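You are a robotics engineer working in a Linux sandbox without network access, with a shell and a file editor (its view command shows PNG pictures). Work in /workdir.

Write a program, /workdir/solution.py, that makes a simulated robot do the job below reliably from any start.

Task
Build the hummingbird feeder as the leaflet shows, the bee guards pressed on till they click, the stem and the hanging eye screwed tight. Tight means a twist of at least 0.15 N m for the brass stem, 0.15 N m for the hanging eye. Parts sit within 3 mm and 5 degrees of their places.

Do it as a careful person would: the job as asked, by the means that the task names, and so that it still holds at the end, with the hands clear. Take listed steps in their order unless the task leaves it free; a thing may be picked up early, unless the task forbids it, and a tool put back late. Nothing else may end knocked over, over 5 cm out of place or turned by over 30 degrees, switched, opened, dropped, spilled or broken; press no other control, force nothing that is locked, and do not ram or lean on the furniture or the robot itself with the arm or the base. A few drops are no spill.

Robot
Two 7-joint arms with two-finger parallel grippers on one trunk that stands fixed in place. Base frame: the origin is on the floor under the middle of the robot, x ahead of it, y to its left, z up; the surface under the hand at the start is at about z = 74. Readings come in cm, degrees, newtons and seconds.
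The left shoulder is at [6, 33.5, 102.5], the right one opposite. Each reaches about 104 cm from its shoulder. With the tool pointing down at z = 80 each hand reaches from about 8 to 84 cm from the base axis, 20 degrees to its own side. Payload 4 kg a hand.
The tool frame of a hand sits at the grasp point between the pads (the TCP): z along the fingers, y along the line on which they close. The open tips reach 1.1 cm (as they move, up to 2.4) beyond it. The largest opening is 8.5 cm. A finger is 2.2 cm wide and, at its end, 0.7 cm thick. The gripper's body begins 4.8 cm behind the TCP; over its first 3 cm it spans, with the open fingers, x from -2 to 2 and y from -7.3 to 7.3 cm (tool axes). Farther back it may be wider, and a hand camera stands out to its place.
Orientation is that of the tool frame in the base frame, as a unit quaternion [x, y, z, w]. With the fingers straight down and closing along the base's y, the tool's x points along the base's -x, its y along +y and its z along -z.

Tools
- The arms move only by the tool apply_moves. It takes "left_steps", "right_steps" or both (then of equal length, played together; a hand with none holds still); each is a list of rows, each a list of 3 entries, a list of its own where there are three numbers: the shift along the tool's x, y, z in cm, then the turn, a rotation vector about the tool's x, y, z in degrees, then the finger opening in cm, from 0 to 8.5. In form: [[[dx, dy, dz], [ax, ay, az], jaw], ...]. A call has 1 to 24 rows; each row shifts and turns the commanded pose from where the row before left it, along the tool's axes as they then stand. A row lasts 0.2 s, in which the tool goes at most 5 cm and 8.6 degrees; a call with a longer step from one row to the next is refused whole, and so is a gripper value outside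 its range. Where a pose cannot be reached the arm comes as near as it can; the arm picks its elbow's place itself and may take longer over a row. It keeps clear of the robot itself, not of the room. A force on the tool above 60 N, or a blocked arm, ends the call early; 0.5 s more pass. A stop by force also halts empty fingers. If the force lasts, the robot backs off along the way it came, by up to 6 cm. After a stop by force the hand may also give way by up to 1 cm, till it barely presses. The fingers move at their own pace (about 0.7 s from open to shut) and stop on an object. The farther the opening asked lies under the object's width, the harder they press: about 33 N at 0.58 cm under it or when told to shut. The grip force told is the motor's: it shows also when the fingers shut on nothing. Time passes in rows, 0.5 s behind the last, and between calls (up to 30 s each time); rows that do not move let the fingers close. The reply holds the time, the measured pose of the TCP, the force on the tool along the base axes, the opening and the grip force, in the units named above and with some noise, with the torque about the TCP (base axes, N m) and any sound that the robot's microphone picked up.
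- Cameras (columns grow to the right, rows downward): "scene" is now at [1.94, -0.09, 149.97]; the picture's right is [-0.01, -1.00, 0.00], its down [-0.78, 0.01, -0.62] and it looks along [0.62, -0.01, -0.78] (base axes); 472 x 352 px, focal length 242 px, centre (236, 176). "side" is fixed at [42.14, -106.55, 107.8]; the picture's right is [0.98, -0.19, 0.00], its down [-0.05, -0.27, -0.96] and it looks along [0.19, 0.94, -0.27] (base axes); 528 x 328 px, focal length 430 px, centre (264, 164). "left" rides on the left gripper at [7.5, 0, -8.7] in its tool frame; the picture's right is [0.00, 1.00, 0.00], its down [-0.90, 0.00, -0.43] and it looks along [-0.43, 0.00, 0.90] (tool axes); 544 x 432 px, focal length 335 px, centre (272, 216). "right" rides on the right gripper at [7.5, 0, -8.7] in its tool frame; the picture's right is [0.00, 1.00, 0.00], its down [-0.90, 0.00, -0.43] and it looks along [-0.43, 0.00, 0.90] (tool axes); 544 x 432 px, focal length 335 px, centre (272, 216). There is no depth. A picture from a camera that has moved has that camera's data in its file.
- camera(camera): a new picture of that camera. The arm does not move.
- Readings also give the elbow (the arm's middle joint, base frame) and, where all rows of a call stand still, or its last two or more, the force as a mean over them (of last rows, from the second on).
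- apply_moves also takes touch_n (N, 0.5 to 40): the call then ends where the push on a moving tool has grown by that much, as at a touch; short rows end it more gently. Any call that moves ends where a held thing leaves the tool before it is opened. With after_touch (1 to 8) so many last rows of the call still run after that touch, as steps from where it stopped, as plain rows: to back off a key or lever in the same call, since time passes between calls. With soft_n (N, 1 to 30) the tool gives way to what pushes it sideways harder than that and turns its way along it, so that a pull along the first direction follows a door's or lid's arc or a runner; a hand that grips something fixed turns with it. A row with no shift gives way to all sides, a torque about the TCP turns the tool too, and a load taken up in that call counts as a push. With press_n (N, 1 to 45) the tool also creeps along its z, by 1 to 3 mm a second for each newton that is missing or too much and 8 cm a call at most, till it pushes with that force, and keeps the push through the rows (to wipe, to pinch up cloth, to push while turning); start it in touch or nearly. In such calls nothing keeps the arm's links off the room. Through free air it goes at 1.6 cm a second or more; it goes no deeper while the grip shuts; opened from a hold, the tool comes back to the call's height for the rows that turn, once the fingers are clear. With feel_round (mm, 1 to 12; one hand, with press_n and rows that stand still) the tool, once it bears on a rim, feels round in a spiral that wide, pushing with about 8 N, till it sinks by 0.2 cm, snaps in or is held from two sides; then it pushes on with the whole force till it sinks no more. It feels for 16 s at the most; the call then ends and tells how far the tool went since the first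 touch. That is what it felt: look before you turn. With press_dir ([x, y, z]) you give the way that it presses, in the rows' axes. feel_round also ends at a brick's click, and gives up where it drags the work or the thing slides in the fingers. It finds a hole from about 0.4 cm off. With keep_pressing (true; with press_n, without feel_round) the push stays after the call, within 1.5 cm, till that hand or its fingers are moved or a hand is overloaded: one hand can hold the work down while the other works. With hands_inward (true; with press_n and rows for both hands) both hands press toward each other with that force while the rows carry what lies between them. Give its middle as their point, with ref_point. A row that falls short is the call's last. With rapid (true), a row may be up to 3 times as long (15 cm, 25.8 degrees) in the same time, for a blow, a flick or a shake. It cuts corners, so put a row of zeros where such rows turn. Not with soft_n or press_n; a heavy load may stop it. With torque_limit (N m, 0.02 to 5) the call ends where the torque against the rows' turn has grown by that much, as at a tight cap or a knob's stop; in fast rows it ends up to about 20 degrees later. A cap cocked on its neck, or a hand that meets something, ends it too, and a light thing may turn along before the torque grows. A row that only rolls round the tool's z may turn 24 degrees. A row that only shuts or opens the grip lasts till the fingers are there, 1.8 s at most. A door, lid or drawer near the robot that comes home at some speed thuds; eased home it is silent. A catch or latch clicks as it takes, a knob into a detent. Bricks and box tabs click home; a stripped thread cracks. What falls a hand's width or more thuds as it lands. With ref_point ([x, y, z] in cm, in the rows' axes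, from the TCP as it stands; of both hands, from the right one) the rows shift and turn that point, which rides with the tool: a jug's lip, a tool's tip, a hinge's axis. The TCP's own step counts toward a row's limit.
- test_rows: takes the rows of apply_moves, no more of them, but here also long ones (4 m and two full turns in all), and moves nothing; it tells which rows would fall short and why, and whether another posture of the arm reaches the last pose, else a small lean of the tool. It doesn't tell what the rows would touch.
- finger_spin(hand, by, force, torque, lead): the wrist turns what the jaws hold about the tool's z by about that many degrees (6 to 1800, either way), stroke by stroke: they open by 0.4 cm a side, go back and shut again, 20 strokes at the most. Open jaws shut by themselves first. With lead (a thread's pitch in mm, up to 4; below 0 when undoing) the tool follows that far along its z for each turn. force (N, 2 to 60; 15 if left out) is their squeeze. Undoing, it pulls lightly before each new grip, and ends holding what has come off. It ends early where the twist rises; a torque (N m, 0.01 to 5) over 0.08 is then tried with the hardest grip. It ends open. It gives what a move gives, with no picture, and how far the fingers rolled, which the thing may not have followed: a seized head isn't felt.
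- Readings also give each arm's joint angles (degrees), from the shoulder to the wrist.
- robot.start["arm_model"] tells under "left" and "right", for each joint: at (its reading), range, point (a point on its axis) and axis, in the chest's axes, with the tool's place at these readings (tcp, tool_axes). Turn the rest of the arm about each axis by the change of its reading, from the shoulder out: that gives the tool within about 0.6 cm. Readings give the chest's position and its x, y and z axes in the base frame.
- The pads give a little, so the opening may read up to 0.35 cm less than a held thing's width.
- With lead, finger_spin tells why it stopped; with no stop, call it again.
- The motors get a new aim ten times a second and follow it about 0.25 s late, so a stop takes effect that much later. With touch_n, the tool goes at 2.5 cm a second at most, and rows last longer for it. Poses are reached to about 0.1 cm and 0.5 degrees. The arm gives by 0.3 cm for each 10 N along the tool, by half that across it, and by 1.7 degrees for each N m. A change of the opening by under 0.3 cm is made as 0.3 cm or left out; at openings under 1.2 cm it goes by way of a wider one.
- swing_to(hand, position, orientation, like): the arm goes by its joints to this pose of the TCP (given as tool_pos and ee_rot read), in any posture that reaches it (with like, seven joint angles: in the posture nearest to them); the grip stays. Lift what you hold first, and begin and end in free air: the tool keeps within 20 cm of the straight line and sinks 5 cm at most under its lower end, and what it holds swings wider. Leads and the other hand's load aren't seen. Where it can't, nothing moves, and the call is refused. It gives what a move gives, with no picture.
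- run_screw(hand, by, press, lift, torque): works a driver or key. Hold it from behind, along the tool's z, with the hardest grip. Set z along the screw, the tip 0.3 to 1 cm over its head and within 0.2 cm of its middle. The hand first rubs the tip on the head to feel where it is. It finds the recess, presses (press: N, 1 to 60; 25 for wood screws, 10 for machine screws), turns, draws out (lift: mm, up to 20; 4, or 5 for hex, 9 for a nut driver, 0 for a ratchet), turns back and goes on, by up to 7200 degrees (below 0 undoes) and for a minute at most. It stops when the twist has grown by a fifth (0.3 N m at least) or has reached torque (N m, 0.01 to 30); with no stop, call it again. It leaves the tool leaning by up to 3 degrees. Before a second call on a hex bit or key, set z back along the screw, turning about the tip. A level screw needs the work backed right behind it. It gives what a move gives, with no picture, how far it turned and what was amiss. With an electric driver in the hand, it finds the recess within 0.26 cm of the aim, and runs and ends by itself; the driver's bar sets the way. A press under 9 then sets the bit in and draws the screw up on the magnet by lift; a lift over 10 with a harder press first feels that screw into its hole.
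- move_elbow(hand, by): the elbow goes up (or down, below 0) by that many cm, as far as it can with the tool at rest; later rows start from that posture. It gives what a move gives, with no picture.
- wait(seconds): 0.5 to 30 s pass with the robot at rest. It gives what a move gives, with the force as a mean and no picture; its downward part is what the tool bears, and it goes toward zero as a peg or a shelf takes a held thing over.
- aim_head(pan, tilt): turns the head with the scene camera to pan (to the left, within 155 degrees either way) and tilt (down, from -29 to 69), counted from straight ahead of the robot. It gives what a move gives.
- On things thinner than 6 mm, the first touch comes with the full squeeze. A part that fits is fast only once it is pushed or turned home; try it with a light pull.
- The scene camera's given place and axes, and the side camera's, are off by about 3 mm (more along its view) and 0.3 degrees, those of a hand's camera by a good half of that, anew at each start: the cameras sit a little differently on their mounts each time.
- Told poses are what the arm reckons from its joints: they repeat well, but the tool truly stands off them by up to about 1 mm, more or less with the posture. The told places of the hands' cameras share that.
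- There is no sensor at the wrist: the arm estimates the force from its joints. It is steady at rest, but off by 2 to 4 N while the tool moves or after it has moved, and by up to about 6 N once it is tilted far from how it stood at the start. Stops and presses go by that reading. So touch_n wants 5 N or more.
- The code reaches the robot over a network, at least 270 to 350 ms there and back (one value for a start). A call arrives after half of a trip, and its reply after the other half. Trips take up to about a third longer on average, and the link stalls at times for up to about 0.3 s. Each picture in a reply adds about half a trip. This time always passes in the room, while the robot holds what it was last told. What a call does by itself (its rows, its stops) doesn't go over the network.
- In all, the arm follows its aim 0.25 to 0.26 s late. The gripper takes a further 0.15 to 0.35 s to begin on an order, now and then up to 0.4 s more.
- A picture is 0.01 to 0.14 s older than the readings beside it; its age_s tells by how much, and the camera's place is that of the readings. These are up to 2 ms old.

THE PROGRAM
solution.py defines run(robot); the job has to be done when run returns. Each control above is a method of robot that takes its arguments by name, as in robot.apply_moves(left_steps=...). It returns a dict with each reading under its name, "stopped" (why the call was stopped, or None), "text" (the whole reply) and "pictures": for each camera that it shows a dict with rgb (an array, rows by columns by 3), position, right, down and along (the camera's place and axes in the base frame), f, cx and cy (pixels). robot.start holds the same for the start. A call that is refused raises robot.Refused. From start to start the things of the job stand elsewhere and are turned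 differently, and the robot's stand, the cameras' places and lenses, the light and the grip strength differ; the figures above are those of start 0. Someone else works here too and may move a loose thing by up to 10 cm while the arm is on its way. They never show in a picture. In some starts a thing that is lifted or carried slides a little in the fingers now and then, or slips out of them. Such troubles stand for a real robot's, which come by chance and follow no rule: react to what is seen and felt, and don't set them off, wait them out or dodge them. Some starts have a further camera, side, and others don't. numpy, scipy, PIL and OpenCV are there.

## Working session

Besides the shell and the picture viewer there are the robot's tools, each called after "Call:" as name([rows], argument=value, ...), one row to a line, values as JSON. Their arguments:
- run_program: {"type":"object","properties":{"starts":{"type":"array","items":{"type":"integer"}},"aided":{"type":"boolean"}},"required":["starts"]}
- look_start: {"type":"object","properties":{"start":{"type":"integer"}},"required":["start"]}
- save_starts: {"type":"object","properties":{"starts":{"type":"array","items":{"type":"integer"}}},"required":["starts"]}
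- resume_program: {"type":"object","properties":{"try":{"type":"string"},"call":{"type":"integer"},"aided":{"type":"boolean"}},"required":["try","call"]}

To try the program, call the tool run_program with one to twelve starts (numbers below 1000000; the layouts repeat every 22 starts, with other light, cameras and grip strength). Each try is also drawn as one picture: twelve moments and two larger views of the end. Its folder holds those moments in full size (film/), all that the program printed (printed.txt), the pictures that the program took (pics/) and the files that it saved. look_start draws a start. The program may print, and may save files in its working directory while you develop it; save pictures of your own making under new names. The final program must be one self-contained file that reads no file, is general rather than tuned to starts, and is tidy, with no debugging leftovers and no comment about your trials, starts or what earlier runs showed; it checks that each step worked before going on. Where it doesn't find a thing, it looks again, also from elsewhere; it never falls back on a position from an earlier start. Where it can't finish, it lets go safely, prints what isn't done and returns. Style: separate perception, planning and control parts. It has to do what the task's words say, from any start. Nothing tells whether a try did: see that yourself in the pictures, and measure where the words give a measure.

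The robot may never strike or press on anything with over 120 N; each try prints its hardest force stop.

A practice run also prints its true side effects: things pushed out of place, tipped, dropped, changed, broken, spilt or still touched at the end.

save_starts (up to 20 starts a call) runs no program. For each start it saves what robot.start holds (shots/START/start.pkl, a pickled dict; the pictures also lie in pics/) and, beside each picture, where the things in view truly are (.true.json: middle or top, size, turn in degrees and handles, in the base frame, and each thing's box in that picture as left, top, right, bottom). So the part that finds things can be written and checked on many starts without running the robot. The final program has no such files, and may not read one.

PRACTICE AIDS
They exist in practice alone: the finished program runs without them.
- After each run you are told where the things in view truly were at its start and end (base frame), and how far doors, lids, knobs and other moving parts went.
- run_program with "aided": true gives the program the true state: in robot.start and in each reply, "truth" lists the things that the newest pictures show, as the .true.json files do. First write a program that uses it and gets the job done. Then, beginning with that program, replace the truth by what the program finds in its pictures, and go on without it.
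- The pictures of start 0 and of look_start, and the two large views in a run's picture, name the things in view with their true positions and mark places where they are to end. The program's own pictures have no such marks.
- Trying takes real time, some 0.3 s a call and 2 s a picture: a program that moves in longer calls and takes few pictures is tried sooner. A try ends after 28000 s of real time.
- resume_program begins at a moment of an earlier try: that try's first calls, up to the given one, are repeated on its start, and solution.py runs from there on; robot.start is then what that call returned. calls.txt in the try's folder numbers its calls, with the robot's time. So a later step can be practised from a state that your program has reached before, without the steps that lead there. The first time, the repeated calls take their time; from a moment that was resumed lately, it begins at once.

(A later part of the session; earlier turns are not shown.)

```bash
cd /workdir; sed -n 1,330p src/d_control.py
```

```text
# ======================================================================================
# Control
# ======================================================================================

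NAME = {"dish": "nectar dish", "ring": "perch ring", "cover": "cover", "stem": "brass stem",
        "flower": "flower", "guard": "bee guard", "moat": "ant moat", "eye": "hanging eye"}
OPEN, SHUT = 8.5, 0.0
SEARCH = [(0, 0), (0.17, 0), (-0.17, 0), (0, 0.17), (0, -0.17)]
SNAP_FORCE, HOLD_FORCE, GIVE = 26, 20, 0.06
TIGHT = 0.2


class Trouble(Exception):
    """A step went wrong; it may be tried again."""


class Link:
    """The robot and its latest readings."""

    def __init__(self, robot):
        self.robot = robot
        self.readings = dict(robot.start)

    def call(self, name, **arguments):
        try:
            reply = getattr(self.robot, name)(**arguments)
        except self.robot.Refused as refusal:
            raise Trouble(f"the robot refused: {refusal}") from refusal
        self.readings.update(reply)
        return reply


@dataclass
class Load:
    """A part in a hand: its pose in the tool frame, and how it is to rest when it is put down."""
    kind: str
    pose: np.ndarray
    attitude: np.ndarray
    width: float
    release: float
    view: View = None


class Arm:
    """One arm with its gripper and its camera."""

    def __init__(self, link, hand):
        self.link, self.hand = link, hand
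        chest = shift(link.readings["chest position"])
        chest[:3, :3] = np.transpose(link.readings["chest axes"])
        self.chain = Chain(link.readings["arm_model"][hand], chest)
        self.home = shift([48, 46 * SIDE[hand], TABLE + 24]) @ tool_pose(90 * SIDE[hand])
        self.aim, self.jaw = self.pose, OPEN
        self.load = None
        self.table = None
        self.mount_error = np.zeros(3)

    def reading(self, name):
        return np.array(self.link.readings[f"{self.hand}_{name}"], float)

    @property
    def pose(self):
        pose = shift(self.reading("tool_pos"))
        pose[:3, :3] = Rotation.from_quat(self.reading("ee_rot")).as_matrix()
        return pose

    @property
    def joints(self):
        return self.reading("joint angles")

    @property
    def width(self):
        return float(self.reading("width"))

    @property
    def held(self):
        return Part(self.load.kind, self.pose @ self.load.pose)

    @property
    def boxes(self):
        """The room that the gripper and its load take up."""
        boxes = gripper_boxes(max(self.width, self.jaw))
        if self.load:
            points = carry(self.load.pose, CLOUD[self.load.kind])
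            boxes.append(np.c_[points.min(axis=0), points.max(axis=0)])
        return boxes

    def picture(self):
        return self.link.call("camera", camera=self.hand)["pictures"][self.hand]

    def view_of(self, picture):
        return View(picture, self.pose, self.width, self.table, self.mount_error)

    def look(self):
        return self.view_of(self.picture())

    def play(self, poses, jaws=None, **options):
        """Leads the tool through poses, one row each; gives the last reply."""
        steps = [inverse(before) @ after for before, after in zip([self.aim, *poses], poses)]
        rows = [[place_of(step).tolist(), rotation_vector(step).tolist(), jaw]
                for step, jaw in zip(steps, jaws or [self.jaw] * len(steps))]
        for first in range(0, len(rows), 24):
            reply = self.link.call("apply_moves", **{f"{self.hand}_steps": rows[first:first + 24]}, **options)
            self.aim = self.pose if reply["stopped"] else poses[min(first + 24, len(rows)) - 1]
            if self.load and self.width < 0.55 * self.load.width:
                kind, self.load = self.load.kind, None
                raise Trouble(f"the {NAME[kind]} slipped out of the fingers")
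            if reply["stopped"]:
                break
        return reply

    def move(self, *corners):
        """Goes through free air by straight legs, making up for half of the error that the arm stood at."""
        self.aim = blend(self.aim[None], self.pose[None], [0.5])[0, 0]
        legs = zip([self.aim, *corners], corners)
        reply = self.play([pose for leg in legs for pose in path(*leg, 3 if self.load else 4.5, 8, eased=True)])
        if reply["stopped"] or np.linalg.norm(place_of(self.pose) - place_of(corners[-1])) > 2.5:
            raise Trouble(f"the {self.hand} arm didn't get through: {reply['stopped']}")

    def settle(self, pose):
        """Goes to a nearby pose and takes out what is left of the error."""
        for _ in range(3):
            error = inverse(self.pose) @ pose
            if np.linalg.norm(place_of(error)) > 0.13 or np.linalg.norm(rotation_vector(error)) > 0.7:
                self.move(pose)

    def feel(self, goal, force, stride=0.25):
        """Goes toward a goal, but stops at a touch of this force."""
        length = np.linalg.norm(place_of(goal) - place_of(self.aim))
        return self.play(path(self.aim, goal, max(stride, length / 23), 4), touch_n=force)

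    def rise(self, height):
        self.move(shift(height * Z) @ self.aim)

    def grip(self, jaw):
        self.jaw = jaw
        self.play([self.aim] * 2)

    def let_go(self):
        release, self.load = self.load.release, None
        self.grip(release)

    def twist_released(self, jaw):
        """Opens the fingers; gives the clockwise twist in N m that they bore till then."""
        self.link.call("wait", seconds=0.5)
        before = self.reading("moment")[2]
        self.grip(jaw)
        self.link.call("wait", seconds=0.5)
        return before - self.reading("moment")[2]

    def unwind(self):
        """At home, brings the joints back to their usual posture."""
        if abs(self.joints - PARK_JOINTS).max() > 25:
            self.link.call("swing_to", hand=self.hand, position=place_of(self.home).tolist(),
                           orientation=Rotation.from_matrix(self.home[:3, :3]).as_quat().tolist(),
                           like=PARK_JOINTS.tolist())
            self.aim = self.home


class Job:
    """Carries out the leaflet's steps, checks each, and tries again where one fails."""

    def __init__(self, robot):
        self.link = Link(robot)
        self.arms = {hand: Arm(self.link, hand) for hand in SIDE}
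        self.arm = self.arms["left"]
        self.scene = Scene()
        self.site = BEST_SITE

    @property
    def feeder(self):
        return self.scene.feeder

    def other(self, arm):
        return next(other for other in self.arms.values() if other is not arm)

    # ---- getting about

    def travel(self, arm, goal, jaw=None):
        arm.jaw = arm.jaw if jaw is None else jaw
        obstacles = np.vstack([self.scene.obstacles(), gripper_points(self.other(arm))])
        corners = plan_travel(arm, goal, obstacles)
        if corners is None:
            raise Trouble(f"no free way for the {arm.hand} arm")
        arm.move(*corners)

    def park(self, arm):
        if gap(place_of(arm.pose), place_of(arm.home)) > 3 or arm.pose[2, 3] < arm.home[2, 3] - 3:
            try:
                self.travel(arm, arm.home)
            except Trouble:
                arm.move(at_height(arm.pose, max(arm.pose[2, 3], arm.home[2, 3])))
        arm.unwind()

    def use(self, hand):
        """Gives the arm that is to work next, with the other one out of its way."""
        self.arm = self.arms[hand]
        self.park(self.other(self.arm))
        return self.arm

    # ---- looking

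    def sweep(self, close):
        """Leads each camera over its half of the table; gives the arm at every stop that it gets to."""
        for hand, side in SIDE.items():
            arm = self.use(hand)
            self.park(arm)
            for pose in survey_poses(side, close):
                try:
                    self.travel(arm, pose, OPEN)
                except Trouble:
                    continue
                yield arm

    def first_look(self):
        """Learns the cameras' places and colours, the table top and where the parts lie."""
        shots = [(arm, arm.picture(), arm.pose, arm.width) for arm in self.sweep(close=False)]
        for arm in self.arms.values():
            own = [shot[1:] for shot in shots if shot[0] is arm]
            arm.table = np.median([table_colour(picture) for picture, _, _ in own], axis=0)
            arm.mount_error = np.median([mount_error(View(*shot, arm.table), shot[2])[0] for shot in own], axis=0)
            for shot in own:
                view = View(*shot, arm.table, arm.mount_error)
                self.scene.note(view)
                self.scene.chart(view)
        self.scene.finish_chart()

    def look_over(self, place, height=22, yaw=None):
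        """A view of a place from above."""
        hand = self.arm.hand if SIDE[self.arm.hand] * place[1] > -12 else self.other(self.arm).hand
        arm = self.use(hand)
        pose = plan_look(arm, place, height, yaw)
        if pose is None:
            raise Trouble("no way to look there")
        self.travel(arm, pose, OPEN)
        return arm.look()

    def search(self, kind):
        """Looks over the table till as many parts of a kind are known as are still needed."""
        for close in (True, False):
            stops = self.sweep(close)
            while self.scene.missing(kind) and (arm := next(stops, None)):
                self.scene.note(arm.look())

    def find_feeder(self):
        """Finds the feeder again and sees what its ports bear."""
        for height, yaw in ((26, None), (32, 90), (32, -90)):
            view = self.look_over(self.feeder.place, height, yaw)
            if self.feeder.follow(view):
                self.scene.note(view)
                return view
        raise Trouble("the feeder isn't to be seen")

    # ---- handling loose parts

    def plan_take(self, parts):
        """One of these parts and a grasp for it, if need be from the arms' home postures."""
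        for _ in range(2):
            for part in sorted(parts, key=lambda part: gap(part.middle, place_of(self.arm.pose))):
                grasp = plan_grasp(self.arms.values(), part, self.scene)
                if grasp:
                    return part, grasp
            self.park(self.arm)
        raise Trouble(f"no way to take the {NAME[parts[0].kind]}")

    def sight(self, arm, part):
        """The part as seen from close by, in place of what was known of it."""
        if part in self.scene.loose:
            self.scene.loose.remove(part)
        for rise in (0, 7, 9):
            if rise:
                arm.jaw = OPEN
                arm.rise(rise)
            seen = [found for found in self.scene.note(arm.look())
                    if found.kind == part.kind and gap(found.middle, part.middle) < 12]
            if seen:
                return min(seen, key=lambda found: gap(found.middle, part.middle))
        raise Trouble(f"the {NAME[part.kind]} isn't where it was")

    def take(self, parts):
        """Grips one of these parts; gives the arm, and what the grasp is good for."""
        for _ in range(4):
            expected, grasp = self.plan_take(parts)
            arm = self.use(grasp.hand)
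            self.travel(arm, lookout(expected, grasp.pose), grasp.handle.opening)
            parts = [self.sight(arm, expected)]
            grasp = plan_grasp([arm], parts[0], self.scene)
            if grasp and gap(parts[0].middle, expected.middle) < 2.5:
                self.pinch(arm, parts[0], grasp)
                return arm, grasp.purpose
        raise Trouble(f"the {NAME[parts[0].kind]} can't be got at")

    def pinch(self, arm, part, grasp):
        handle = grasp.handle
        above = shift(max(2.5, part.points[:, 2].max() - TABLE - handle.floor + 1) * Z) @ grasp.pose
        self.travel(arm, above, handle.opening)
        arm.settle(above)
        if arm.feel(grasp.pose, 9, 0.5)["stopped"] and arm.pose[2, 3] > grasp.pose[2, 3] + 0.4:
            raise Trouble(f"the fingers met something over the {NAME[part.kind]}")
        arm.grip(SHUT)
        self.scene.remove(part)
        if abs(arm.width - handle.width) > 0.2 + 0.12 * handle.width:
            arm.grip(handle.opening)
            self.scene.loose.append(part)
            raise Trouble(f"the fingers missed the {NAME[part.kind]}")
        pose = centred(part, grasp, arm.pose)
        view = arm.look()
        measured = measure_held(view, Part(part.kind, pose))
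        raising = grasp.purpose == "raise"
        arm.load = Load(part.kind, inverse(arm.pose) @ (pose if measured is None else measured),
                        np.eye(4) if raising else part.pose, arm.width,
                        handle.opening + 1.8 * (raising and part.kind == "eye"))
        arm.load.view = view.behind(arm.held)

    def put_down(self, arm, place=None):
        """Rests the held part on the table, at the given place or a free one within easy reach."""
        pose = plan_put_down(arm, self.scene, self.site if self.feeder is None else self.feeder.place, place)
        if pose is None:
            raise Trouble(f"no place to put the {NAME[arm.load.kind]}")
        self.travel(arm, shift(1.5 * Z) @ pose)
        arm.feel(shift(-0.25 * Z) @ pose, 7, 0.15)
        part = arm.held
        self.scene.loose.append(part)
        arm.let_go()
        arm.rise(max(3, part.points[:, 2].max() - lowest(arm.pose, arm.boxes) - TABLE + 1.5))
        return part

    def fetch(self, kind):
```

```bash
cd /workdir; sed -n 330,600p src/d_control.py; cat src/e_dev.py; cat mk.sh
```

```text
    def fetch(self, kind):
        """Gets a part into a hand so that it can be fitted, after standing it up or bringing it nearer."""
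        self.search(kind)
        parts = self.scene.known(kind)
        if not parts:
            raise Trouble(f"no {NAME[kind]} is to be seen")
        for _ in range(4):
            arm, purpose = self.take(parts)
            if purpose == "fit" and (kind == "dish" or plan_seating(arm, self.scene)):
                return arm
            parts = [self.put_down(arm)]
        raise Trouble(f"no fit grip on the {NAME[kind]}")

    # ---- fitting

    def place_dish(self):
        """Clears a site between the arms and stands the dish on it."""
        self.search("dish")
        for dish in self.scene.known("dish")[:1]:
            self.site, in_the_way = plan_site(self.scene, dish)
            for part in in_the_way:
                self.put_down(self.take([part])[0])
            if gap(self.site, dish.middle) > 1:
                self.put_down(self.fetch("dish"), self.site)
        self.scene.note(self.look_over(self.site))
        for dish in self.scene.known("dish"):
            if gap(self.site, dish.middle) < 2:
                self.scene.remove(dish)
                self.scene.feeder = Feeder(dish.middle)
                return
        raise Trouble("the dish isn't on its site")

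    def line_up(self, arm):
        """Brings the held part near its seat and sights both; gives the seated tool pose and the port."""
        load = arm.load
        for _ in range(3):
            plan = plan_seating(arm, self.scene)
            if plan is None:
                break
            seated, port = plan
            self.travel(arm, plan_hover(arm, self.scene, seated, self.feeder.marks(port)))
            view = arm.look()
            pose = measure_held(view, arm.held)
            if pose is None or gap(place_of(pose), place_of(arm.held.pose)) > 0.15:
                raise Trouble(f"the {NAME[load.kind]} has slid in the fingers")
            view = view.behind(arm.held)
            if not self.feeder.follow(view):
                raise Trouble("the feeder isn't where it was")
            target = self.feeder.place if port is None else self.feeder.port_place(view, port)
            miss = (target - place_of(seated @ load.pose)) * [1, 1, 0]
            if np.linalg.norm(miss) < 1:
                return shift(miss) @ seated, port
        raise Trouble(f"the {NAME[load.kind]} can't be brought over its place")

    def insert(self, arm, seated):
        """Lowers the held part till it rests, a little aside each time that it catches on the way in."""
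        kind = arm.load.kind
        rest = shift(SHORT_OF_SEAT.get(kind, 0) * Z) @ seated
        entry = shift((ENTRY[kind] - SEAT[kind] + 0.6) * Z) @ seated
        arm.move(at_height(entry, max(arm.pose[2, 3], entry[2, 3])), entry)
        for x, y in SEARCH:
            aside = shift([x, y, 0])
            arm.settle(aside @ entry)
            arm.feel(shift(-(0.5 if kind in THREAD_TRAVEL else 0.25) * Z) @ aside @ rest, 11, 0.15)
            if arm.pose[2, 3] < rest[2, 3] + 0.3:
                return
            arm.move(at_height(arm.aim, entry[2, 3]))
        raise Trouble(f"the {NAME[kind]} doesn't go on")

    def press_home(self, arm):
        for force in (SNAP_FORCE, SNAP_FORCE + 7):
            text = arm.feel(shift(-(force * GIVE + 0.8) * Z) @ arm.aim, force, 0.11)["text"]
            if "snap" in text or "click" in text:
                return
        raise Trouble("the bee guard didn't click")

    def fit(self, kind):
        arm = self.fetch(kind)
        seated, port = self.line_up(arm)
        self.insert(arm, seated)
        if kind == "guard":
            self.press_home(arm)
        part = arm.held
        if kind in THREAD_TRAVEL:
            arm.load = None
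            self.feeder.add(kind)
            self.stroke(arm, arm.aim, TURNING_GRIP[kind][1])
            return
        arm.let_go()
        self.feeder.add(kind, part.pose, port)
        arm.rise(7)
        self.confirm(arm, kind, port)

    def confirm(self, arm, kind, port):
        """Checks in a picture, and if need be in more, that a part is on its seat."""
        for yaw in (0, 90, -90) if kind in BIG else (None, 90, -90):
            view = arm.look() if yaw is None else self.look_over(self.feeder.place, 20, yaw or None)
            if self.feeder.shows(view, kind, port):
                return
        self.feeder.drop(kind, port)
        raise Trouble(f"the {NAME[kind]} isn't seen on its place")

    # ---- screwing

    def stroke(self, arm, start, opening):
        """Grips at a pose, gives half a turn under a light push, lets go and turns back."""
        arm.jaw = opening
        turns = [turn(Z, -22.5 * step, place_of(start)) @ start for step in range(9)]
        closing = [start] * 2 if arm.width > opening - 0.5 else []
        poses = closing + [shift(-0.4 * Z * bool(closing)) @ pose for pose in turns] + [turns[-1]] + turns[::-1]
        jaws = ([opening, SHUT] if closing else []) + [SHUT] * 10 + [opening] * 9
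        if arm.play(poses, jaws)["stopped"]:
            raise Trouble("a turn was stopped")

    def turning_pose(self, kind):
        """The pose on the feeder's axis in which the working hand, turned as it is, grips the part on top."""
        return upright(self.feeder.place, TABLE + TURNING_GRIP[kind][0]) @ tool_pose(split(self.arm.aim[None])[1][0])

    def reach_over(self, kind):
        """Brings the open fingers round the stem's collar or the eye's ring, unless they are there."""
        arm = self.arm
        if np.linalg.norm(place_of(arm.pose) - place_of(self.turning_pose(kind))) > 2.5:
            view = self.find_feeder()
            if kind == "eye":
                self.feeder.find_eye(view)
            arm = self.arm
            pose = plan_turning_grip(arm, self.feeder, kind)
            if pose is None:
                raise Trouble(f"no way to turn the {NAME[kind]}")
            self.travel(arm, shift(5 * Z) @ pose, TURNING_GRIP[kind][1])
            if arm.feel(pose, 9)["stopped"]:
                raise Trouble(f"the fingers met the {NAME[kind]}")
        return arm

    def sight_feeder(self, arm):
        view = arm.look()
        if not self.feeder.follow(view):
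            raise Trouble("the feeder isn't to be seen")
        return view

    def screw_down(self, kind):
        """Turns a part down its thread till the whole feeder turns along with it."""
        arm = self.reach_over(kind)
        for _ in range(16):
            spin = azimuth(self.feeder.pose[:3, 0])
            self.sight_feeder(arm)
            if abs(wrap(azimuth(self.feeder.pose[:3, 0]) - spin, 72)) > 14:
                return
            self.stroke(arm, self.turning_pose(kind), TURNING_GRIP[kind][1])
        raise Trouble(f"the {NAME[kind]} doesn't come down on its thread")

    def hold_down(self, arm):
        """Has the other hand press the cover down with its shut fingertips, while this one looks on."""
        holder = self.other(arm)
        if not self.feeder.find_ports(self.sight_feeder(arm)):
            raise Trouble("the cover's ports aren't to be seen")
        pose = plan_hold(holder, self.feeder)
        if pose is None:
            raise Trouble("no way to hold the feeder")
        self.travel(holder, pose @ shift(-12 * Z), SHUT)
        holder.settle(shift(2.5 * Z) @ pose)
        holder.feel(shift(-0.6 * Z) @ pose, 6)
        if abs(holder.pose[2, 3] - pose[2, 3]) > 0.5:
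            raise Trouble("the holding fingers didn't meet the cover")
        holder.feel(shift(-HOLD_FORCE * GIVE * Z) @ holder.aim, 1.5 * HOLD_FORCE)
        self.feeder.follow(arm.look())

    def wrench(self, arm, kind, swing, opening):
        """Grips, swings about the feeder's axis and lets go; tells whether the twist was enough."""
        arm.grip(SHUT)
        arm.play(self.arc(arm, swing, 2.7), torque_limit=0.6)
        twist = arm.twist_released(opening)
        print(f"The {NAME[kind]} took a twist of {twist:.2f} N m.")
        return twist >= TIGHT

    def arc(self, arm, swing, step):
        count = int(np.ceil(abs(swing) / step))
        return [turn(Z, -swing * (row + 1) / count, self.feeder.place) @ arm.aim for row in range(count)]

    def back_off(self, arm, height):
        arm.rise(height)
        holder = self.other(arm)
        holder.rise(3)
        holder.move(holder.aim @ shift(-10 * Z))

    def tighten_stem(self):
        """Tightens the stem by its nut; the fingers slip over its corners, so swings of different length are tried."""
        arm = self.arm
        arm.move(at_height(arm.aim, TABLE + 21))
        self.hold_down(arm)
        swings = (42, 51, 60, 33, 46, 55)
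        start = plan_nut_grip(arm, self.other(arm), self.scene, max(swings))
        if start is None:
            raise Trouble("no way to grip the stem's nut")
        self.travel(arm, shift(12 * Z) @ start, NUT_OPENING)
        arm.settle(shift(3 * Z) @ start)
        arm.feel(start, 10)
        for swing in swings:
            if self.wrench(arm, "stem", swing, NUT_OPENING):
                return self.back_off(arm, 12)
            arm.play(self.arc(arm, wrap(azimuth(arm.aim[:3, 1]) - azimuth(start[:3, 1])), 7))
        raise Trouble("the brass stem isn't tight")

    def tighten_eye(self):
        arm = self.reach_over("eye")
        self.hold_down(arm)
        for swing in (28, 15, 15, 15):
            arm.settle(self.turning_pose("eye"))
            if self.wrench(arm, "eye", swing, TURNING_GRIP["eye"][1]):
                return self.back_off(arm, 5)
        raise Trouble("the hanging eye isn't tight")

    # ---- the whole

    def free_hands(self):
        for arm in (self.arm, self.other(self.arm)):
            if arm.load:
                self.put_down(arm)
            elif arm.pose[2, 3] < TABLE + 22:
                arm.grip(max(arm.jaw, min(arm.width + 1.5, OPEN)))
                arm.rise(8)

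    def recover(self):
        """Empties the hands, draws them clear, and looks again at what may have changed."""
        self.free_hands()
        self.scene.note(self.look_over(place_of(self.arm.pose)))
        if self.feeder:
            self.find_feeder()

    def attempt(self, step, *arguments):
        for number in range(5):
            try:
                if number:
                    self.recover()
                return step(*arguments)
            except Trouble as trouble:
                print(f"Trouble: {trouble}.")
                last = trouble
        raise last

    def steps(self):
        yield "the nectar dish set in place", self.place_dish, ()
        for kind in ("ring", "cover", "stem", *5 * ["flower"], *5 * ["guard"], "moat", "eye"):
            yield f"{NAME[kind]} put on", self.fit, (kind,)
            if kind in THREAD_TRAVEL:
                yield f"{NAME[kind]} screwed down", self.screw_down, (kind,)
                yield f"{NAME[kind]} tightened", self.tighten_stem if kind == "stem" else self.tighten_eye, ()

    def build(self):
        left = list(self.steps())
        try:
            self.first_look()
            while left:
                self.attempt(left[0][1], *left[0][2])
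                left.pop(0)
            print("The feeder is built.")
        except Trouble:
            print("Not done: " + ", ".join(step[0] for step in left) + ".")
            self.free_hands()
        for arm in (self.arm, self.other(self.arm)):
            self.park(arm)


def run(robot):
    Job(robot).build()


# ---- development only
import pickle, sys, time, traceback
np.set_printoptions(suppress=True, precision=2, linewidth=200)
_LOG = open("log.txt", "w"); _SHOTS = []; _N = [0]; _JOB = []
_KIND = {'nectar dish':'dish','perch ring':'ring','feeder cover':'cover','flower':'flower','bee guard':'guard','ant moat':'moat','brass stem':'stem','hanging eye':'eye'}
_print = print
def log(*a): _print(*a, file=_LOG, flush=True)
def print(*a): _print(_N[0], *a); log('>>>', *a)
def _stack():
    f = sys._getframe(2); names = []
    while f:
        n = f.f_code.co_name
        if n not in ('call', 'play', 'wrapped', 'attempt', 'build', 'run', '<module>', 'picture', '<listcomp>', '_call') and 'self' in f.f_locals and isinstance(f.f_locals['self'], (Job, Arm)): names.append(n)
        f = f.f_back
    return '.'.join(names[::-1])
_call0 = Link.call
def _call(self, name, **k):
    _N[0] += 1
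    try: r = _call0(self, name, **k)
    except Trouble as t: log(_N[0], _stack(), name, 'REFUSED', t); _N[0] -= 1; raise
    R = self.readings
    if name == 'camera':
        h = k['camera']; arm = _JOB[0].arms.get(h)
        pic = dict(r['pictures'][h]); pic['rgb'] = cv2.imencode('.png', pic['rgb'])[1]
        _SHOTS.append(dict(n=_N[0], tag=_stack(), cam=h, pic=pic, truth=r.get('truth'), tool=arm.pose, width=arm.width, table=arm.table, mount=arm.mount_error,
                           load=arm.load and (arm.load.kind, arm.load.pose), feeder=_JOB[0].feeder and (_JOB[0].feeder.pose.copy(), dict(_JOB[0].feeder.fitted), list(_JOB[0].feeder.ports))))
        log(_N[0], _stack(), 'shot', len(_SHOTS) - 1)
    else:
        h = k.get('hand') or ('left' if 'left_steps' in k else 'right' if 'right_steps' in k else _JOB[0].arm.hand)
        arm = _JOB[0].arms[h]; lean, yaw = split(arm.pose[None])
        extra = ' | '.join(l[:70] for l in r['text'].split('\n') if l and not l.startswith(('left_', 'right_', 'chest', 'head pan', 'time')) and 'joints allow' not in l)
        log(_N[0], _stack(), f"{R['time']:.0f}s", h[0], len(k.get(h + '_steps', ())), place_of(arm.pose), f'y{yaw[0]:.0f} l{np.degrees(np.linalg.norm(lean)):.1f}', 'w', arm.width, 'F', np.round(arm.reading('wrist_force')).astype(int), 'M', arm.reading('moment')[2], 'q', np.round(arm.joints).astype(int), extra)
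    return r
Link.call = _call
def _truth(kind, p):
    T = [t for t in (_JOB[0].link.readings.get('truth') or []) if _KIND.get(t['name']) == kind]
    if not T: return ''
    t = min(T, key=lambda t: gap(t['centre'], p)); return f"true {t['centre']} yaw {t['yaw']} tilt {t['tilt']} err {(np.asarray(p) - t['centre'])[:2]}"
def _trace(owner, name, show):
    f = globals()[name] if owner is None else getattr(owner, name)
    def wrapped(*a, **k):
        t = time.process_time(); r = f(*a, **k); text = show(r, *a)
        if text is not None: log('     ', name, f'({time.process_time() - t:.1f})', text)
        return r
    if owner is None: globals()[name] = wrapped
    else: setattr(owner, name, wrapped)
def _p(part): return f'{part.kind} {part.middle} t{tilt_of(part.pose):.0f} q{part.quality:.2f} {_truth(part.kind, part.middle)}'
def _t(pose):
    if pose is None: return 'None'
    lean, yaw = split(pose[None]); return f'{place_of(pose)} y{yaw[0]:.0f} l{np.degrees(np.linalg.norm(lean)):.0f}'
_trace(Job, 'sight', lambda r, *a: _p(r))
_trace(Job, 'first_look', lambda r, j: f'{[a.mount_error for a in j.arms.values()]} foreign {len(j.scene.foreign)}\n' + '\n'.join('         ' + _p(p) for p in j.scene.loose))
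_trace(None, 'plan_grasp', lambda r, arms, part, s: f'{part.kind} ' + (f'{r.hand} {r.purpose} {r.cost:.1f} {_t(r.pose)}' if r else 'None'))
_trace(None, 'plan_site', lambda r, *a: f'{r[0]} {[p.kind for p in r[1]]}')
_trace(None, 'plan_seating', lambda r, *a: f'{_t(r[0])} port {r[1]}' if r else 'None')
for _n in ('plan_put_down', 'plan_hold', 'plan_nut_grip'): _trace(None, _n, lambda r, *a: _t(r))
_trace(None, 'measure_held', lambda r, v, part: 'None' if r is None else f'shift {place_of(r) - place_of(part.pose)} ' + _p(Part(part.kind, r)))
_trace(Feeder, 'follow', lambda r, f, v: f"{r} {f.place[:2]} spin {azimuth(f.pose[:3, 0]):.1f} {_truth('dish', f.place)}")
_trace(Feeder, 'centre_on_brass', lambda r, f, *a: None if r else 'no')
_trace(Feeder, 'find_ports', lambda r, f, v: f"{r} spin {azimuth(f.pose[:3, 0]):.1f} {_truth('cover', f.place)}")
_trace(Feeder, 'port_place', lambda r, f, v, port: f"{r} off {r - f.seat('cover', port)[:3, 3] - PORT_TOP * Z}")
_trace(Feeder, 'shows', lambda r, f, v, kind, port: f"{kind} {r} {_truth(kind, place_of(f.seat(kind, port)))}")
def run(robot):
    job = Job(robot); _JOB.append(job); t = time.time()
    try: job.build()
    except Exception: log(traceback.format_exc()); _print(traceback.format_exc()[-700:])
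    finally:
        pickle.dump(_SHOTS, open('shots.pkl', 'wb')); _print(f"{_N[0]} calls, {job.link.readings['time']:.0f} s robot, {time.time() - t:.0f} s real")
#!/bin/bash
cd /workdir
cat src/a_base.py src/b_perception.py src/c_planning.py src/d_control.py > feeder.py
if [ "$1" = final ]; then cp feeder.py solution.py; else cat feeder.py src/e_dev.py > solution.py; fi
python3 -c "import ast;ast.parse(open('solution.py').read())"
```

```bash
cd /workdir; grep -n -B3 -A1 ">>>" runs/022_start0/log.txt | cut -c1-260 | head -120
```

```text
53-32 place_dish.fetch.take.pinch.feel 67s r 12 [68.12 -3.53 78.07] y-60 l0.3 w 3.43 F [-1 -2  0] M 0.1 q [ 15  72 -40  39  38  77  81] 
54-33 place_dish.fetch.take.pinch.grip 69s r 2 [68.13 -3.51 78.1 ] y-60 l0.1 w 0.0 F [-1 -2  0] M 0.1 q [ 15  72 -40  39  38  77  81] 
55-34 place_dish.fetch.take.pinch.grip 71s r 2 [68.13 -3.5  78.1 ] y-60 l0.1 w 3.4 F [-1 -2  0] M 0.1 q [ 15  72 -40  39  38  77  81] 
56:>>> Trouble: the fingers missed the nectar dish.
57-35 recover.free_hands.grip 72s r 2 [68.14 -3.51 78.1 ] y-60 l0.1 w 4.88 F [-1 -2  0] M 0.11 q [ 15  72 -40  39  38  77  81] 
--
173-109 fit.line_up.travel.move 241s l 15 [57.49 -2.49 91.62] y-78 l0.1 w 0.56 F [-1 -1 -1] M -0.03 q [  42   50   18   54  -14   78 -129] 
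174-110 fit.line_up.look shot 31
175-      measure_held (0.0) shift [ 0.05 -0.26  0.  ] stem [57.56 -2.78 87.7 ] t0 q1.00 true [57.5, -2.5, 87.7] yaw -114.0 tilt 0 err [ 0.06 -0.28]
176:>>> Trouble: the brass stem has slid in the fingers.
177-      plan_put_down (0.1) [62.96 23.   82.62] y-45 l0
--
199-125 fit.line_up.travel.move 273s l 15 [57.15 -2.52 91.4 ] y-85 l0.5 w 0.56 F [-1  0 -1] M -0.06 q [  41   49   16   56  -13   76 -122] 
200-126 fit.line_up.look shot 36
201-      measure_held (0.0) shift [ 0.06 -0.41  0.  ] stem [57.16 -2.85 87.55] t0 q1.00 true [57.2, -2.5, 87.6] yaw -105.0 tilt 0 err [-0.04 -0.35]
202:>>> Trouble: the brass stem has slid in the fingers.
203-      plan_put_down (0.1) [63.08 22.94 82.55] y-60 l0
--
225-141 fit.line_up.travel.move 306s l 15 [57.14 -2.55 91.59] y-85 l0.2 w 0.56 F [0 1 0] M -0.02 q [  42   49   17   56  -13   77 -123] 
226-142 fit.line_up.look shot 41
227-      measure_held (0.0) shift [ 0.02 -0.2   0.  ] stem [57.13 -2.69 87.68] t0 q1.00 true [57.1, -2.4, 87.5] yaw -105.0 tilt 0 err [ 0.03 -0.29]
228:>>> Trouble: the brass stem has slid in the fingers.
229-      plan_put_down (0.1) [63.05 22.97 82.61] y-60 l0
--
251-157 fit.line_up.travel.move 340s l 15 [56.9  -2.46 91.37] y-93 l0.1 w 0.56 F [-1  0 -1] M 0.03 q [  41   49   16   56  -12   76 -115] 
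252-158 fit.line_up.look shot 46
253-      measure_held (0.0) shift [-0.06 -0.34  0.  ] stem [56.86 -2.75 87.47] t0 q1.00 true [56.9, -2.4, 87.5] yaw -113.0 tilt 0 err [-0.04 -0.35]
254:>>> Trouble: the brass stem has slid in the fingers.
255-      plan_put_down (0.1) [63.01 22.97 82.6 ] y-60 l0
--
332-211 tighten_stem.wrench.twist_released 490s l 0 [57.7  -1.05 81.98] y-69 l25.3 w 2.57 F [-3  0  0] M -0.02 q [ 58  59  62  92 -84  67 -81] 
333-212 tighten_stem.wrench.twist_released.grip 492s l 2 [57.8  -1.04 81.96] y-69 l25.3 w 3.76 F [-2  0  0] M 0.05 q [ 58  59  62  92 -84  67 -81] 
334-213 tighten_stem.wrench.twist_released 493s l 0 [57.8  -1.05 81.96] y-69 l25.3 w 3.76 F [-2  0  0] M 0.06 q [ 58  59  62  92 -84  67 -81] 
335:>>> The brass stem took a twist of -0.08 N m.
336-214 tighten_stem 494s l 2 [57.69 -1.04 81.96] y-60 l25.3 w 3.76 F [-1  0 -1] M -0.03 q [ 61  59  63  95 -86  63 -89] 
--
339-217 tighten_stem.wrench.twist_released 503s l 0 [58.5  -0.88 81.98] y-110 l25.2 w 2.57 F [6 0 0] M 0.38 q [ 45  64  56  69 -74  85 -56] 
340-218 tighten_stem.wrench.twist_released.grip 506s l 2 [58.7  -0.93 81.98] y-110 l25.2 w 3.76 F [-1  0 -1] M 0.01 q [ 44  64  56  69 -74  85 -56] 
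341-219 tighten_stem.wrench.twist_released 507s l 0 [58.7  -0.93 81.98] y-110 l25.2 w 3.76 F [-1  1 -1] M 0.02 q [ 44  64  56  69 -74  85 -56] 
342:>>> The brass stem took a twist of 0.36 N m.
343-220 tighten_stem.back_off.rise.move 509s l 6 [57.96 -1.09 93.98] y-112 l25.2 w 3.76 F [ 0  0 -3] M -0.11 q [ 44  56  58  61 -68  96 -64] 
--
431-273 fit.line_up.travel.move 621s r 16 [64.67 -4.39 84.86] y-22 l0.4 w 2.9 F [-1  0 -1] M 0.16 q [ 12  63 -42  50  37  77 114] 
432-274 fit.line_up.look shot 75
433-      measure_held (0.0) shift [ 0.18 -0.05  0.  ] flower [64.87 -4.42 82.87] t0 q1.00 true [64.7, -4.4, 82.9] yaw -99.0 tilt 0 err [ 0.17 -0.02]
434:>>> Trouble: the flower has slid in the fingers.
435-      plan_put_down (0.1) [ 62.97 -23.01  76.59] y-35 l0
--
485-304 fit.line_up.travel.move 685s r 2 [60.83  5.18 85.1 ] y103 l15.3 w 3.0 F [-1 -1  2] M 0.19 q [  42   68    6   28    8   91 -117] 
486-305 fit.line_up.look shot 84
487-      measure_held (0.0) shift [ 0.02  0.35 -0.  ] flower [61.08  5.21 82.88] t0 q1.00 true [60.9, 4.9, 82.9] yaw 54.0 tilt 0 err [0.18 0.31]
488:>>> Trouble: the flower has slid in the fingers.
489-      plan_put_down (0.1) [ 65.04 -26.61  76.82] y60 l15
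--
600-371 fit.line_up.travel.move 826s r 19 [52.29 -2.72 84.16] y159 l0.7 w 1.55 F [-1  0 -2] M 0.0 q [ 24  46 -16  79  13  57 -64] 
601-372 fit.line_up.look shot 101
602-      measure_held (0.0) shift [ 0.16 -0.04  0.  ] guard [52.49 -2.65 82.15] t0 q1.00 true [52.5, -2.8, 82.2] yaw -120.0 tilt 0 err [-0.01  0.15]
603:>>> Trouble: the bee guard has slid in the fingers.
604-      plan_put_down (0.1) [ 62.93 -23.08  76.8 ] y140 l0
--
639-396 fit.insert.feel 872s r 10 [63.2  -3.96 81.89] y147 l0.2 w 1.58 F [0 1 1] M 0.08 q [ 22  58 -12  56  11  67 -66] heard: snap | stopped in row 10 (right hand): the force on the tool changed by as mu
640-397 fit.press_home.feel 877s r 22 [63.3  -3.89 81.79] y147 l0.2 w 1.58 F [-1 -2  1] M 0.16 q [ 22  58 -12  56  10  67 -66] stopped in row 20 (right hand): the force on the tool changed by as mu
641-398 fit.press_home.feel 883s r 23 [63.39 -3.87 81.41] y147 l0.2 w 1.55 F [ 0 -2  2] M 0.14 q [ 22  58 -11  56  10  66 -66] stopped in row 23 (right hand): the force on the tool changed by as mu
642:>>> Trouble: the bee guard didn't click.
643-      plan_put_down (0.1) [ 64.93 -23.17  76.82] y135 l0
644-399 recover.free_hands.put_down.travel.move 886s r 12 [ 65.18 -23.08  81.41] y135 l0.5 w 1.55 F [-13  -1  41] M 0.02 q [  4  52 -10  69   9  59 -60] 
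645:>>> Trouble: the right arm didn't get through: None.
646-      plan_put_down (0.1) [ 64.93 -23.17  76.82] y135 l0
647-400 recover.free_hands.put_down.travel.move 888s r 7 [ 65.39 -23.14  81.41] y135 l0.1 w 1.55 F [ 0 -1  0] M 0.19 q [  5  52  -9  69   8  60 -59] stops so far: 1, the hardest at 65 N | stopped in row 7 (right hand): the force on the tool passed its limit 
648:>>> Trouble: the right arm didn't get through: stopped in row 7 (right hand): the force on the tool passed its limit at 65 N (the readings are from after the stop); the commanded pose is now the measured one.
649-      plan_put_down (0.1) [ 64.93 -23.17  76.82] y135 l0
650-401 recover.free_hands.put_down.travel.move 891s r 7 [ 65.39 -23.08  81.41] y135 l0.8 w 1.55 F [-9 -4 44] M 0.14 q [  5  52  -8  69   8  58 -59] stops so far: 1, the hardest at 65 N
651:>>> Trouble: the right arm didn't get through: None.
652:>>> Not done: bee guard put on, bee guard put on, bee guard put on, bee guard put on, ant moat put on, hanging eye put on, hanging eye screwed down, hanging eye tightened.
653-      plan_put_down (0.1) [ 64.93 -23.17  76.82] y135 l0
```

```bash
cd /workdir; sed -n 40,56p runs/022_start0/log.txt | cut -c1-230; echo ...; sed -n 160,177p runs/022_start0/log.txt | cut -c1-230; echo ...;  sed -n 570,644p runs/022_start0/log.txt | cut -c1-230
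```

```text
         cover [ 63.3  -29.55  75.45] t0 q0.93 true [63.2, -29.7, 75.4] yaw -166.0 tilt 0 err [0.1  0.15]
         flower [ 86.95 -34.9   74.6 ] t0 q0.93 true [86.9, -34.9, 74.6] yaw 130.0 tilt 0 err [0.05 0.  ]
         guard [ 65.2  -42.68  74.78] t0 q0.92 true [65.1, -42.8, 74.8] yaw -21.0 tilt 0 err [0.1  0.12]
         flower [ 63.2  -56.93  74.6 ] t0 q1.02 true [63.2, -57.0, 74.6] yaw 154.0 tilt 0 err [0.   0.07]
         guard [ 68.9  -46.66  74.78] t0 q0.80 true [68.8, -46.7, 74.8] yaw 77.0 tilt 0 err [0.1  0.04]
         guard [ 73.87 -46.7   74.78] t0 q0.88 true [73.7, -46.7, 74.8] yaw 88.0 tilt 0 err [ 0.17 -0.  ]
      plan_site (0.0) [57. -1. 74.] []
      plan_grasp (0.1) dish right fit 2.2 [68.1  -3.5  78.04] y-60 l0
29 place_dish.fetch.take.travel.move 61s r 16 [68.1  -3.51 90.09] y-60 l0.1 w 3.43 F [ 0 -2  0] M -0.02 q [ 18  66 -40  28  36  92  85] 
30 place_dish.fetch.take.sight.look shot 12
      sight (0.1) dish [68.12 -3.53 77.2 ] t0 q0.86 true [68.1, -3.5, 77.2] yaw 57.0 tilt 0 err [ 0.02 -0.03]
      plan_grasp (0.1) dish right fit 0.7 [68.12 -3.53 78.04] y-60 l0
31 place_dish.fetch.take.pinch.travel.move 64s r 7 [68.16 -3.5  83.82] y-60 l0.3 w 3.43 F [0 0 2] M -0.09 q [ 16  69 -41  35  38  84  82] 
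32 place_dish.fetch.take.pinch.feel 67s r 12 [68.12 -3.53 78.07] y-60 l0.3 w 3.43 F [-1 -2  0] M 0.1 q [ 15  72 -40  39  38  77  81] 
33 place_dish.fetch.take.pinch.grip 69s r 2 [68.13 -3.51 78.1 ] y-60 l0.1 w 0.0 F [-1 -2  0] M 0.1 q [ 15  72 -40  39  38  77  81] 
34 place_dish.fetch.take.pinch.grip 71s r 2 [68.13 -3.5  78.1 ] y-60 l0.1 w 3.4 F [-1 -2  0] M 0.1 q [ 15  72 -40  39  38  77  81] 
>>> Trouble: the fingers missed the nectar dish.
...
102 fit.fetch.put_down.rise.move 226s l 6 [51.26 21.29 87.1 ] y-80 l55.1 w 2.77 F [-1  1  1] M -0.19 q [  50   62   30   67   15   91 -131] 
      plan_grasp (0.1) stem left fit 1.9 [51.04 22.93 82.59] y-45 l0
103 fit.fetch.take.travel.move 230s l 14 [51.09 22.99 90.1 ] y-45 l0.1 w 2.77 F [ 0  0 -1] M -0.04 q [  30   30   26   97  -16   56 -133] 
104 fit.fetch.take.sight.look shot 29
      sight (0.1) stem [50.96 22.95 78.7 ] t0 q0.85 true [51.0, 22.9, 78.7] yaw -81.0 tilt 0 err [-0.04  0.05]
      plan_grasp (0.1) stem left fit 0.4 [50.96 22.95 82.59] y-45 l0
105 fit.fetch.take.pinch.travel.move 232s l 3 [50.91 22.97 86.82] y-45 l0.1 w 2.77 F [0 0 1] M 0.05 q [  30   33   25  100  -17   51 -132] 
106 fit.fetch.take.pinch.feel 234s l 9 [50.97 22.94 82.63] y-45 l0.1 w 2.77 F [-1 -1  2] M -0.01 q [  28   37   24  102  -20   45 -130] 
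107 fit.fetch.take.pinch.grip 236s l 2 [50.94 22.95 82.62] y-45 l0.1 w 0.56 F [ 0 -1  1] M -0.02 q [  28   37   24  102  -20   45 -130] 
108 fit.fetch.take.pinch.look shot 30
      measure_held (0.0) shift [0.03 0.01 0.  ] stem [50.98 22.95 78.7 ] t0 q1.00 true [51.0, 22.9, 78.7] yaw -81.0 tilt 0 err [-0.02  0.05]
      plan_seating (0.0) [57.07 -0.96 87.99] y-78 l0 port None
      plan_seating (0.0) [57.07 -0.96 87.99] y-78 l0 port None
109 fit.line_up.travel.move 241s l 15 [57.49 -2.49 91.62] y-78 l0.1 w 0.56 F [-1 -1 -1] M -0.03 q [  42   50   18   54  -14   78 -129] 
110 fit.line_up.look shot 31
      measure_held (0.0) shift [ 0.05 -0.26  0.  ] stem [57.56 -2.78 87.7 ] t0 q1.00 true [57.5, -2.5, 87.7] yaw -114.0 tilt 0 err [ 0.06 -0.28]
>>> Trouble: the brass stem has slid in the fingers.
      plan_put_down (0.1) [62.96 23.   82.62] y-45 l0
...
      plan_seating (0.1) [58.25 -6.98 81.94] y111 l0 port 0
      plan_seating (0.1) [58.25 -6.98 81.94] y111 l0 port 0
356 fit.line_up.travel.move 796s r 18 [55.48 -8.02 85.25] y111 l0.3 w 1.58 F [ 0 -1 -1] M 0.2 q [ 24  44  -4  78   4  58 -99] 
357 fit.line_up.look shot 97
      measure_held (0.0) shift [ 0.01 -0.03  0.  ] guard [55.67 -8.04 83.09] t0 q1.00 true [55.5, -8.2, 83.1] yaw 14.0 tilt 0 err [0.17 0.16]
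      centre_on_brass (0.0) no
      follow (0.0) True [58.7  -1.88] spin -92.5 true [58.5, -2.0, 77.2] yaw 71.0 tilt 0 err [0.2  0.12]
      port_place (0.0) [58.41 -7.   79.8 ] off [-0.07 -0.02 -0.  ]
358 fit.insert.move 797s r 2 [58.2  -7.06 83.38] y111 l0.2 w 1.58 F [0 0 0] M 0.13 q [ 24  48  -4  73   4  59 -98] 
359 fit.insert.feel 800s r 10 [58.24 -7.01 82.09] y111 l0.2 w 1.58 F [0 0 3] M -0.02 q [ 24  49  -4  73   4  57 -98] 
360 fit.press_home.feel 805s r 22 [58.27 -6.96 81.43] y111 l0.3 w 1.52 F [ 0 -1  1] M 0.17 q [ 25  50  -3  73   3  57 -98] heard: snap | stopped in row 22 (right hand): the force on the tool changed by as mu
361 fit.let_go.grip 807s r 2 [58.2  -7.06 81.36] y111 l0.3 w 3.23 F [-1 -1 -1] M 0.1 q [ 25  50  -3  74   3  56 -98] 
362 fit.rise.move 809s r 5 [58.27 -6.99 88.42] y111 l0.4 w 3.23 F [-1  0 -2] M 0.13 q [ 25  45  -3  69   3  66 -98] 
363 fit.confirm.look shot 98
      centre_on_brass (0.0) no
      follow (0.0) True [58.8  -1.86] spin -92.5 true [58.6, -2.0, 77.2] yaw 71.0 tilt 0 err [0.2  0.14]
      shows (0.0) guard True true [58.4, -7.2, 79.8] yaw 3.0 tilt 0 err [0.17 0.25]
      plan_grasp (0.1) guard right fit 1.7 [ 46.05 -42.64  76.84] y60 l0
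364 fit.fetch.take.travel.move 813s r 14 [ 45.89 -42.66  84.3 ] y60 l0.3 w 3.23 F [-1  1  0] M -0.04 q [ -6  29  10 111  -8  40 -99] 
365 fit.fetch.take.sight.look shot 99
      sight (0.1) guard [ 46.2  -42.57  74.78] t0 q0.86 true [46.0, -42.7, 74.8] yaw 141.0 tilt 0 err [0.2  0.13]
      plan_grasp (0.1) guard right fit 0.4 [ 46.2  -42.57  76.84] y60 l0
366 fit.fetch.take.pinch.travel.move 816s r 7 [ 46.15 -42.49  79.21] y60 l0.2 w 3.23 F [0 0 1] M 0.05 q [ -8  36   8 112  -8  33 -99] 
367 fit.fetch.take.pinch.settle.move 817s r 1 [ 46.15 -42.49  79.36] y60 l0.0 w 3.23 F [-1  0  0] M 0.07 q [ -8  35   8 112  -8  33 -99] 
368 fit.fetch.take.pinch.feel 819s r 5 [ 46.14 -42.56  76.78] y60 l0.5 w 3.23 F [0 1 1] M 0.12 q [ -9  39   7 113 -10  29 -97] 
369 fit.fetch.take.pinch.grip 820s r 2 [ 46.14 -42.55  76.8 ] y60 l0.4 w 1.55 F [0 1 2] M 0.12 q [ -9  39   7 113 -10  29 -97] 
370 fit.fetch.take.pinch.look shot 100
      measure_held (0.0) shift [ 0.08 -0.07  0.  ] guard [ 46.23 -42.61  74.78] t0 q1.00 true [46.0, -42.7, 74.8] yaw 141.0 tilt 0 err [0.23 0.09]
      plan_seating (0.1) [53.84 -3.32 81.8 ] y159 l0 port 4
      plan_seating (0.1) [53.84 -3.32 81.8 ] y159 l0 port 4
371 fit.line_up.travel.move 826s r 19 [52.29 -2.72 84.16] y159 l0.7 w 1.55 F [-1  0 -2] M 0.0 q [ 24  46 -16  79  13  57 -64] 
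372 fit.line_up.look shot 101
      measure_held (0.0) shift [ 0.16 -0.04  0.  ] guard [52.49 -2.65 82.15] t0 q1.00 true [52.5, -2.8, 82.2] yaw -120.0 tilt 0 err [-0.01  0.15]
>>> Trouble: the bee guard has slid in the fingers.
      plan_put_down (0.1) [ 62.93 -23.08  76.8 ] y140 l0
373 recover.free_hands.put_down.travel.move 831s r 19 [ 62.92 -23.07  78.36] y140 l0.3 w 1.55 F [-1  1  0] M -0.08 q [  4  52 -11  76  10  53 -57] 
374 recover.free_hands.put_down.feel 834s r 12 [ 62.96 -23.06  76.8 ] y140 l0.3 w 1.55 F [-1 -1  4] M 0.05 q [  4  54 -10  76  10  51 -57] 
375 recover.free_hands.put_down.let_go.grip 836s r 2 [ 62.93 -23.04  76.57] y140 l0.3 w 3.17 F [-2 -1  1] M -0.04 q [  4  54 -10  76  10  51 -57] 
376 recover.free_hands.put_down.rise.move 837s r 1 [ 62.92 -23.09  79.58] y140 l0.3 w 3.17 F [-1 -1  0] M 0.03 q [  4  51 -10  75  10  54 -57] 
377 recover.look_over.travel.move 840s r 9 [ 63.45 -23.36  96.04] y150 l0.5 w 8.51 F [-1 -1  0] M 0.09 q [  2  42 -15  61  10  78 -46] 
378 recover.look_over.look shot 102
379 recover.find_feeder.look_over.travel.move 843s r 10 [60.22 -2.59 99.95] y150 l0.1 w 8.51 F [-2  0 -1] M 0.0 q [ 24  48 -14  44  11  90 -64] 
380 recover.find_feeder.look_over.look shot 103
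      follow (0.0) True [58.61 -1.81] spin -92.5 true [58.6, -2.0, 77.2] yaw 71.0 tilt 0 err [0.01 0.19]
      plan_grasp (0.1) guard right fit 1.1 [ 63.13 -23.01  76.84] y135 l0
381 fit.fetch.take.travel.move 847s r 11 [ 63.15 -23.07  84.34] y135 l0.0 w 3.23 F [ 0 -1  0] M -0.11 q [  4  48 -12  73  10  60 -61] 
382 fit.fetch.take.sight.look shot 104
      sight (0.1) guard [ 63.18 -23.02  74.78] t0 q0.90 true [63.1, -23.2, 74.8] yaw -139.0 tilt 0 err [0.08 0.18]
      plan_grasp (0.1) guard right fit 0.2 [ 63.18 -23.02  76.84] y135 l0
383 fit.fetch.take.pinch.travel.move 850s r 7 [ 63.19 -23.05  79.3 ] y135 l0.0 w 3.23 F [-1 -1  2] M 0.36 q [  4  52 -11  75  10  54 -62] 
384 fit.fetch.take.pinch.feel 851s r 5 [ 63.24 -23.05  76.82] y135 l0.0 w 3.23 F [ 0 -1  0] M 0.1 q [  4  54 -10  76  10  51 -62] 
385 fit.fetch.take.pinch.grip 853s r 2 [ 63.23 -23.06  76.82] y135 l0.0 w 1.58 F [0 0 0] M 0.1 q [  4  54 -10  76  10  51 -62] 
386 fit.fetch.take.pinch.look shot 105
      measure_held (0.0) shift [0.12 0.12 0.  ] guard [ 63.3  -22.89  74.78] t0 q1.00 true [63.2, -23.1, 74.8] yaw -140.0 tilt 0 err [0.1  0.21]
      plan_seating (0.1) [63.35 -3.78 81.82] y147 l0 port 1
      plan_seating (0.1) [63.35 -3.78 81.82] y147 l0 port 1
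387 fit.line_up.travel.move 857s r 11 [61.72 -6.27 85.11] y147 l0.2 w 1.58 F [0 0 0] M 0.02 q [ 20  52 -13  62  11  67 -66] 
388 fit.line_up.look shot 106
      measure_held (0.0) shift [ 0.01 -0.04  0.  ] guard [61.77 -6.12 83.08] t0 q1.00 true [61.8, -6.3, 83.1] yaw -128.0 tilt 0 err [-0.03  0.18]
      centre_on_brass (0.0) no
      follow (0.0) True [58.65 -1.78] spin -92.5 true [58.6, -2.0, 77.2] yaw 71.0 tilt 0 err [0.05 0.22]
      port_place (0.0) [63.46 -3.7  79.8 ] off [ 0.03 -0.14 -0.  ]
389 fit.insert.move 859s r 2 [63.51 -3.84 83.2 ] y147 l0.3 w 1.58 F [-1 -1 -1] M -0.13 q [ 22  58 -12  54  11  69 -66] 
390 fit.insert.feel 862s r 10 [63.5  -3.83 82.5 ] y147 l0.4 w 1.58 F [ 0 -1  1] M 0.06 q [ 22  58 -12  54  11  69 -66] stopped in row 10 (right hand): the force on the tool changed by as mu
391 fit.insert.move 863s r 1 [63.46 -3.89 83.28] y147 l0.3 w 1.58 F [-1 -1  0] M -0.03 q [ 22  57 -12  54  11  69 -66] 
392 fit.insert.settle.move 864s r 1 [63.56 -3.91 83.21] y147 l0.2 w 1.58 F [-1 -1 -1] M 0.09 q [ 22  58 -12  54  11  69 -65] 
393 fit.insert.feel 867s r 10 [63.6  -3.87 82.62] y147 l0.2 w 1.58 F [-2 -2  2] M 0.19 q [ 22  58 -12  54  11  68 -65] stopped in row 10 (right hand): the force on the tool changed by as mu
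394 fit.insert.move 868s r 1 [63.62 -3.93 83.25] y147 l0.2 w 1.58 F [ 0 -1 -1] M 0.15 q [ 22  57 -12  54  11  69 -65] 
395 fit.insert.settle.move 869s r 1 [63.26 -3.92 83.19] y147 l0.2 w 1.58 F [ 0 -1 -1] M -0.17 q [ 22  57 -12  55  11  68 -66] 
396 fit.insert.feel 872s r 10 [63.2  -3.96 81.89] y147 l0.2 w 1.58 F [0 1 1] M 0.08 q [ 22  58 -12  56  11  67 -66] heard: snap | stopped in row 10 (right hand): the force on the tool changed by as mu
397 fit.press_home.feel 877s r 22 [63.3  -3.89 81.79] y147 l0.2 w 1.58 F [-1 -2  1] M 0.16 q [ 22  58 -12  56  10  67 -66] stopped in row 20 (right hand): the force on the tool changed by as mu
398 fit.press_home.feel 883s r 23 [63.39 -3.87 81.41] y147 l0.2 w 1.55 F [ 0 -2  2] M 0.14 q [ 22  58 -11  56  10  66 -66] stopped in row 23 (right hand): the force on the tool changed by as mu
>>> Trouble: the bee guard didn't click.
      plan_put_down (0.1) [ 64.93 -23.17  76.82] y135 l0
399 recover.free_hands.put_down.travel.move 886s r 12 [ 65.18 -23.08  81.41] y135 l0.5 w 1.55 F [-13  -1  41] M 0.02 q [  4  52 -10  69   9  59 -60] 
```

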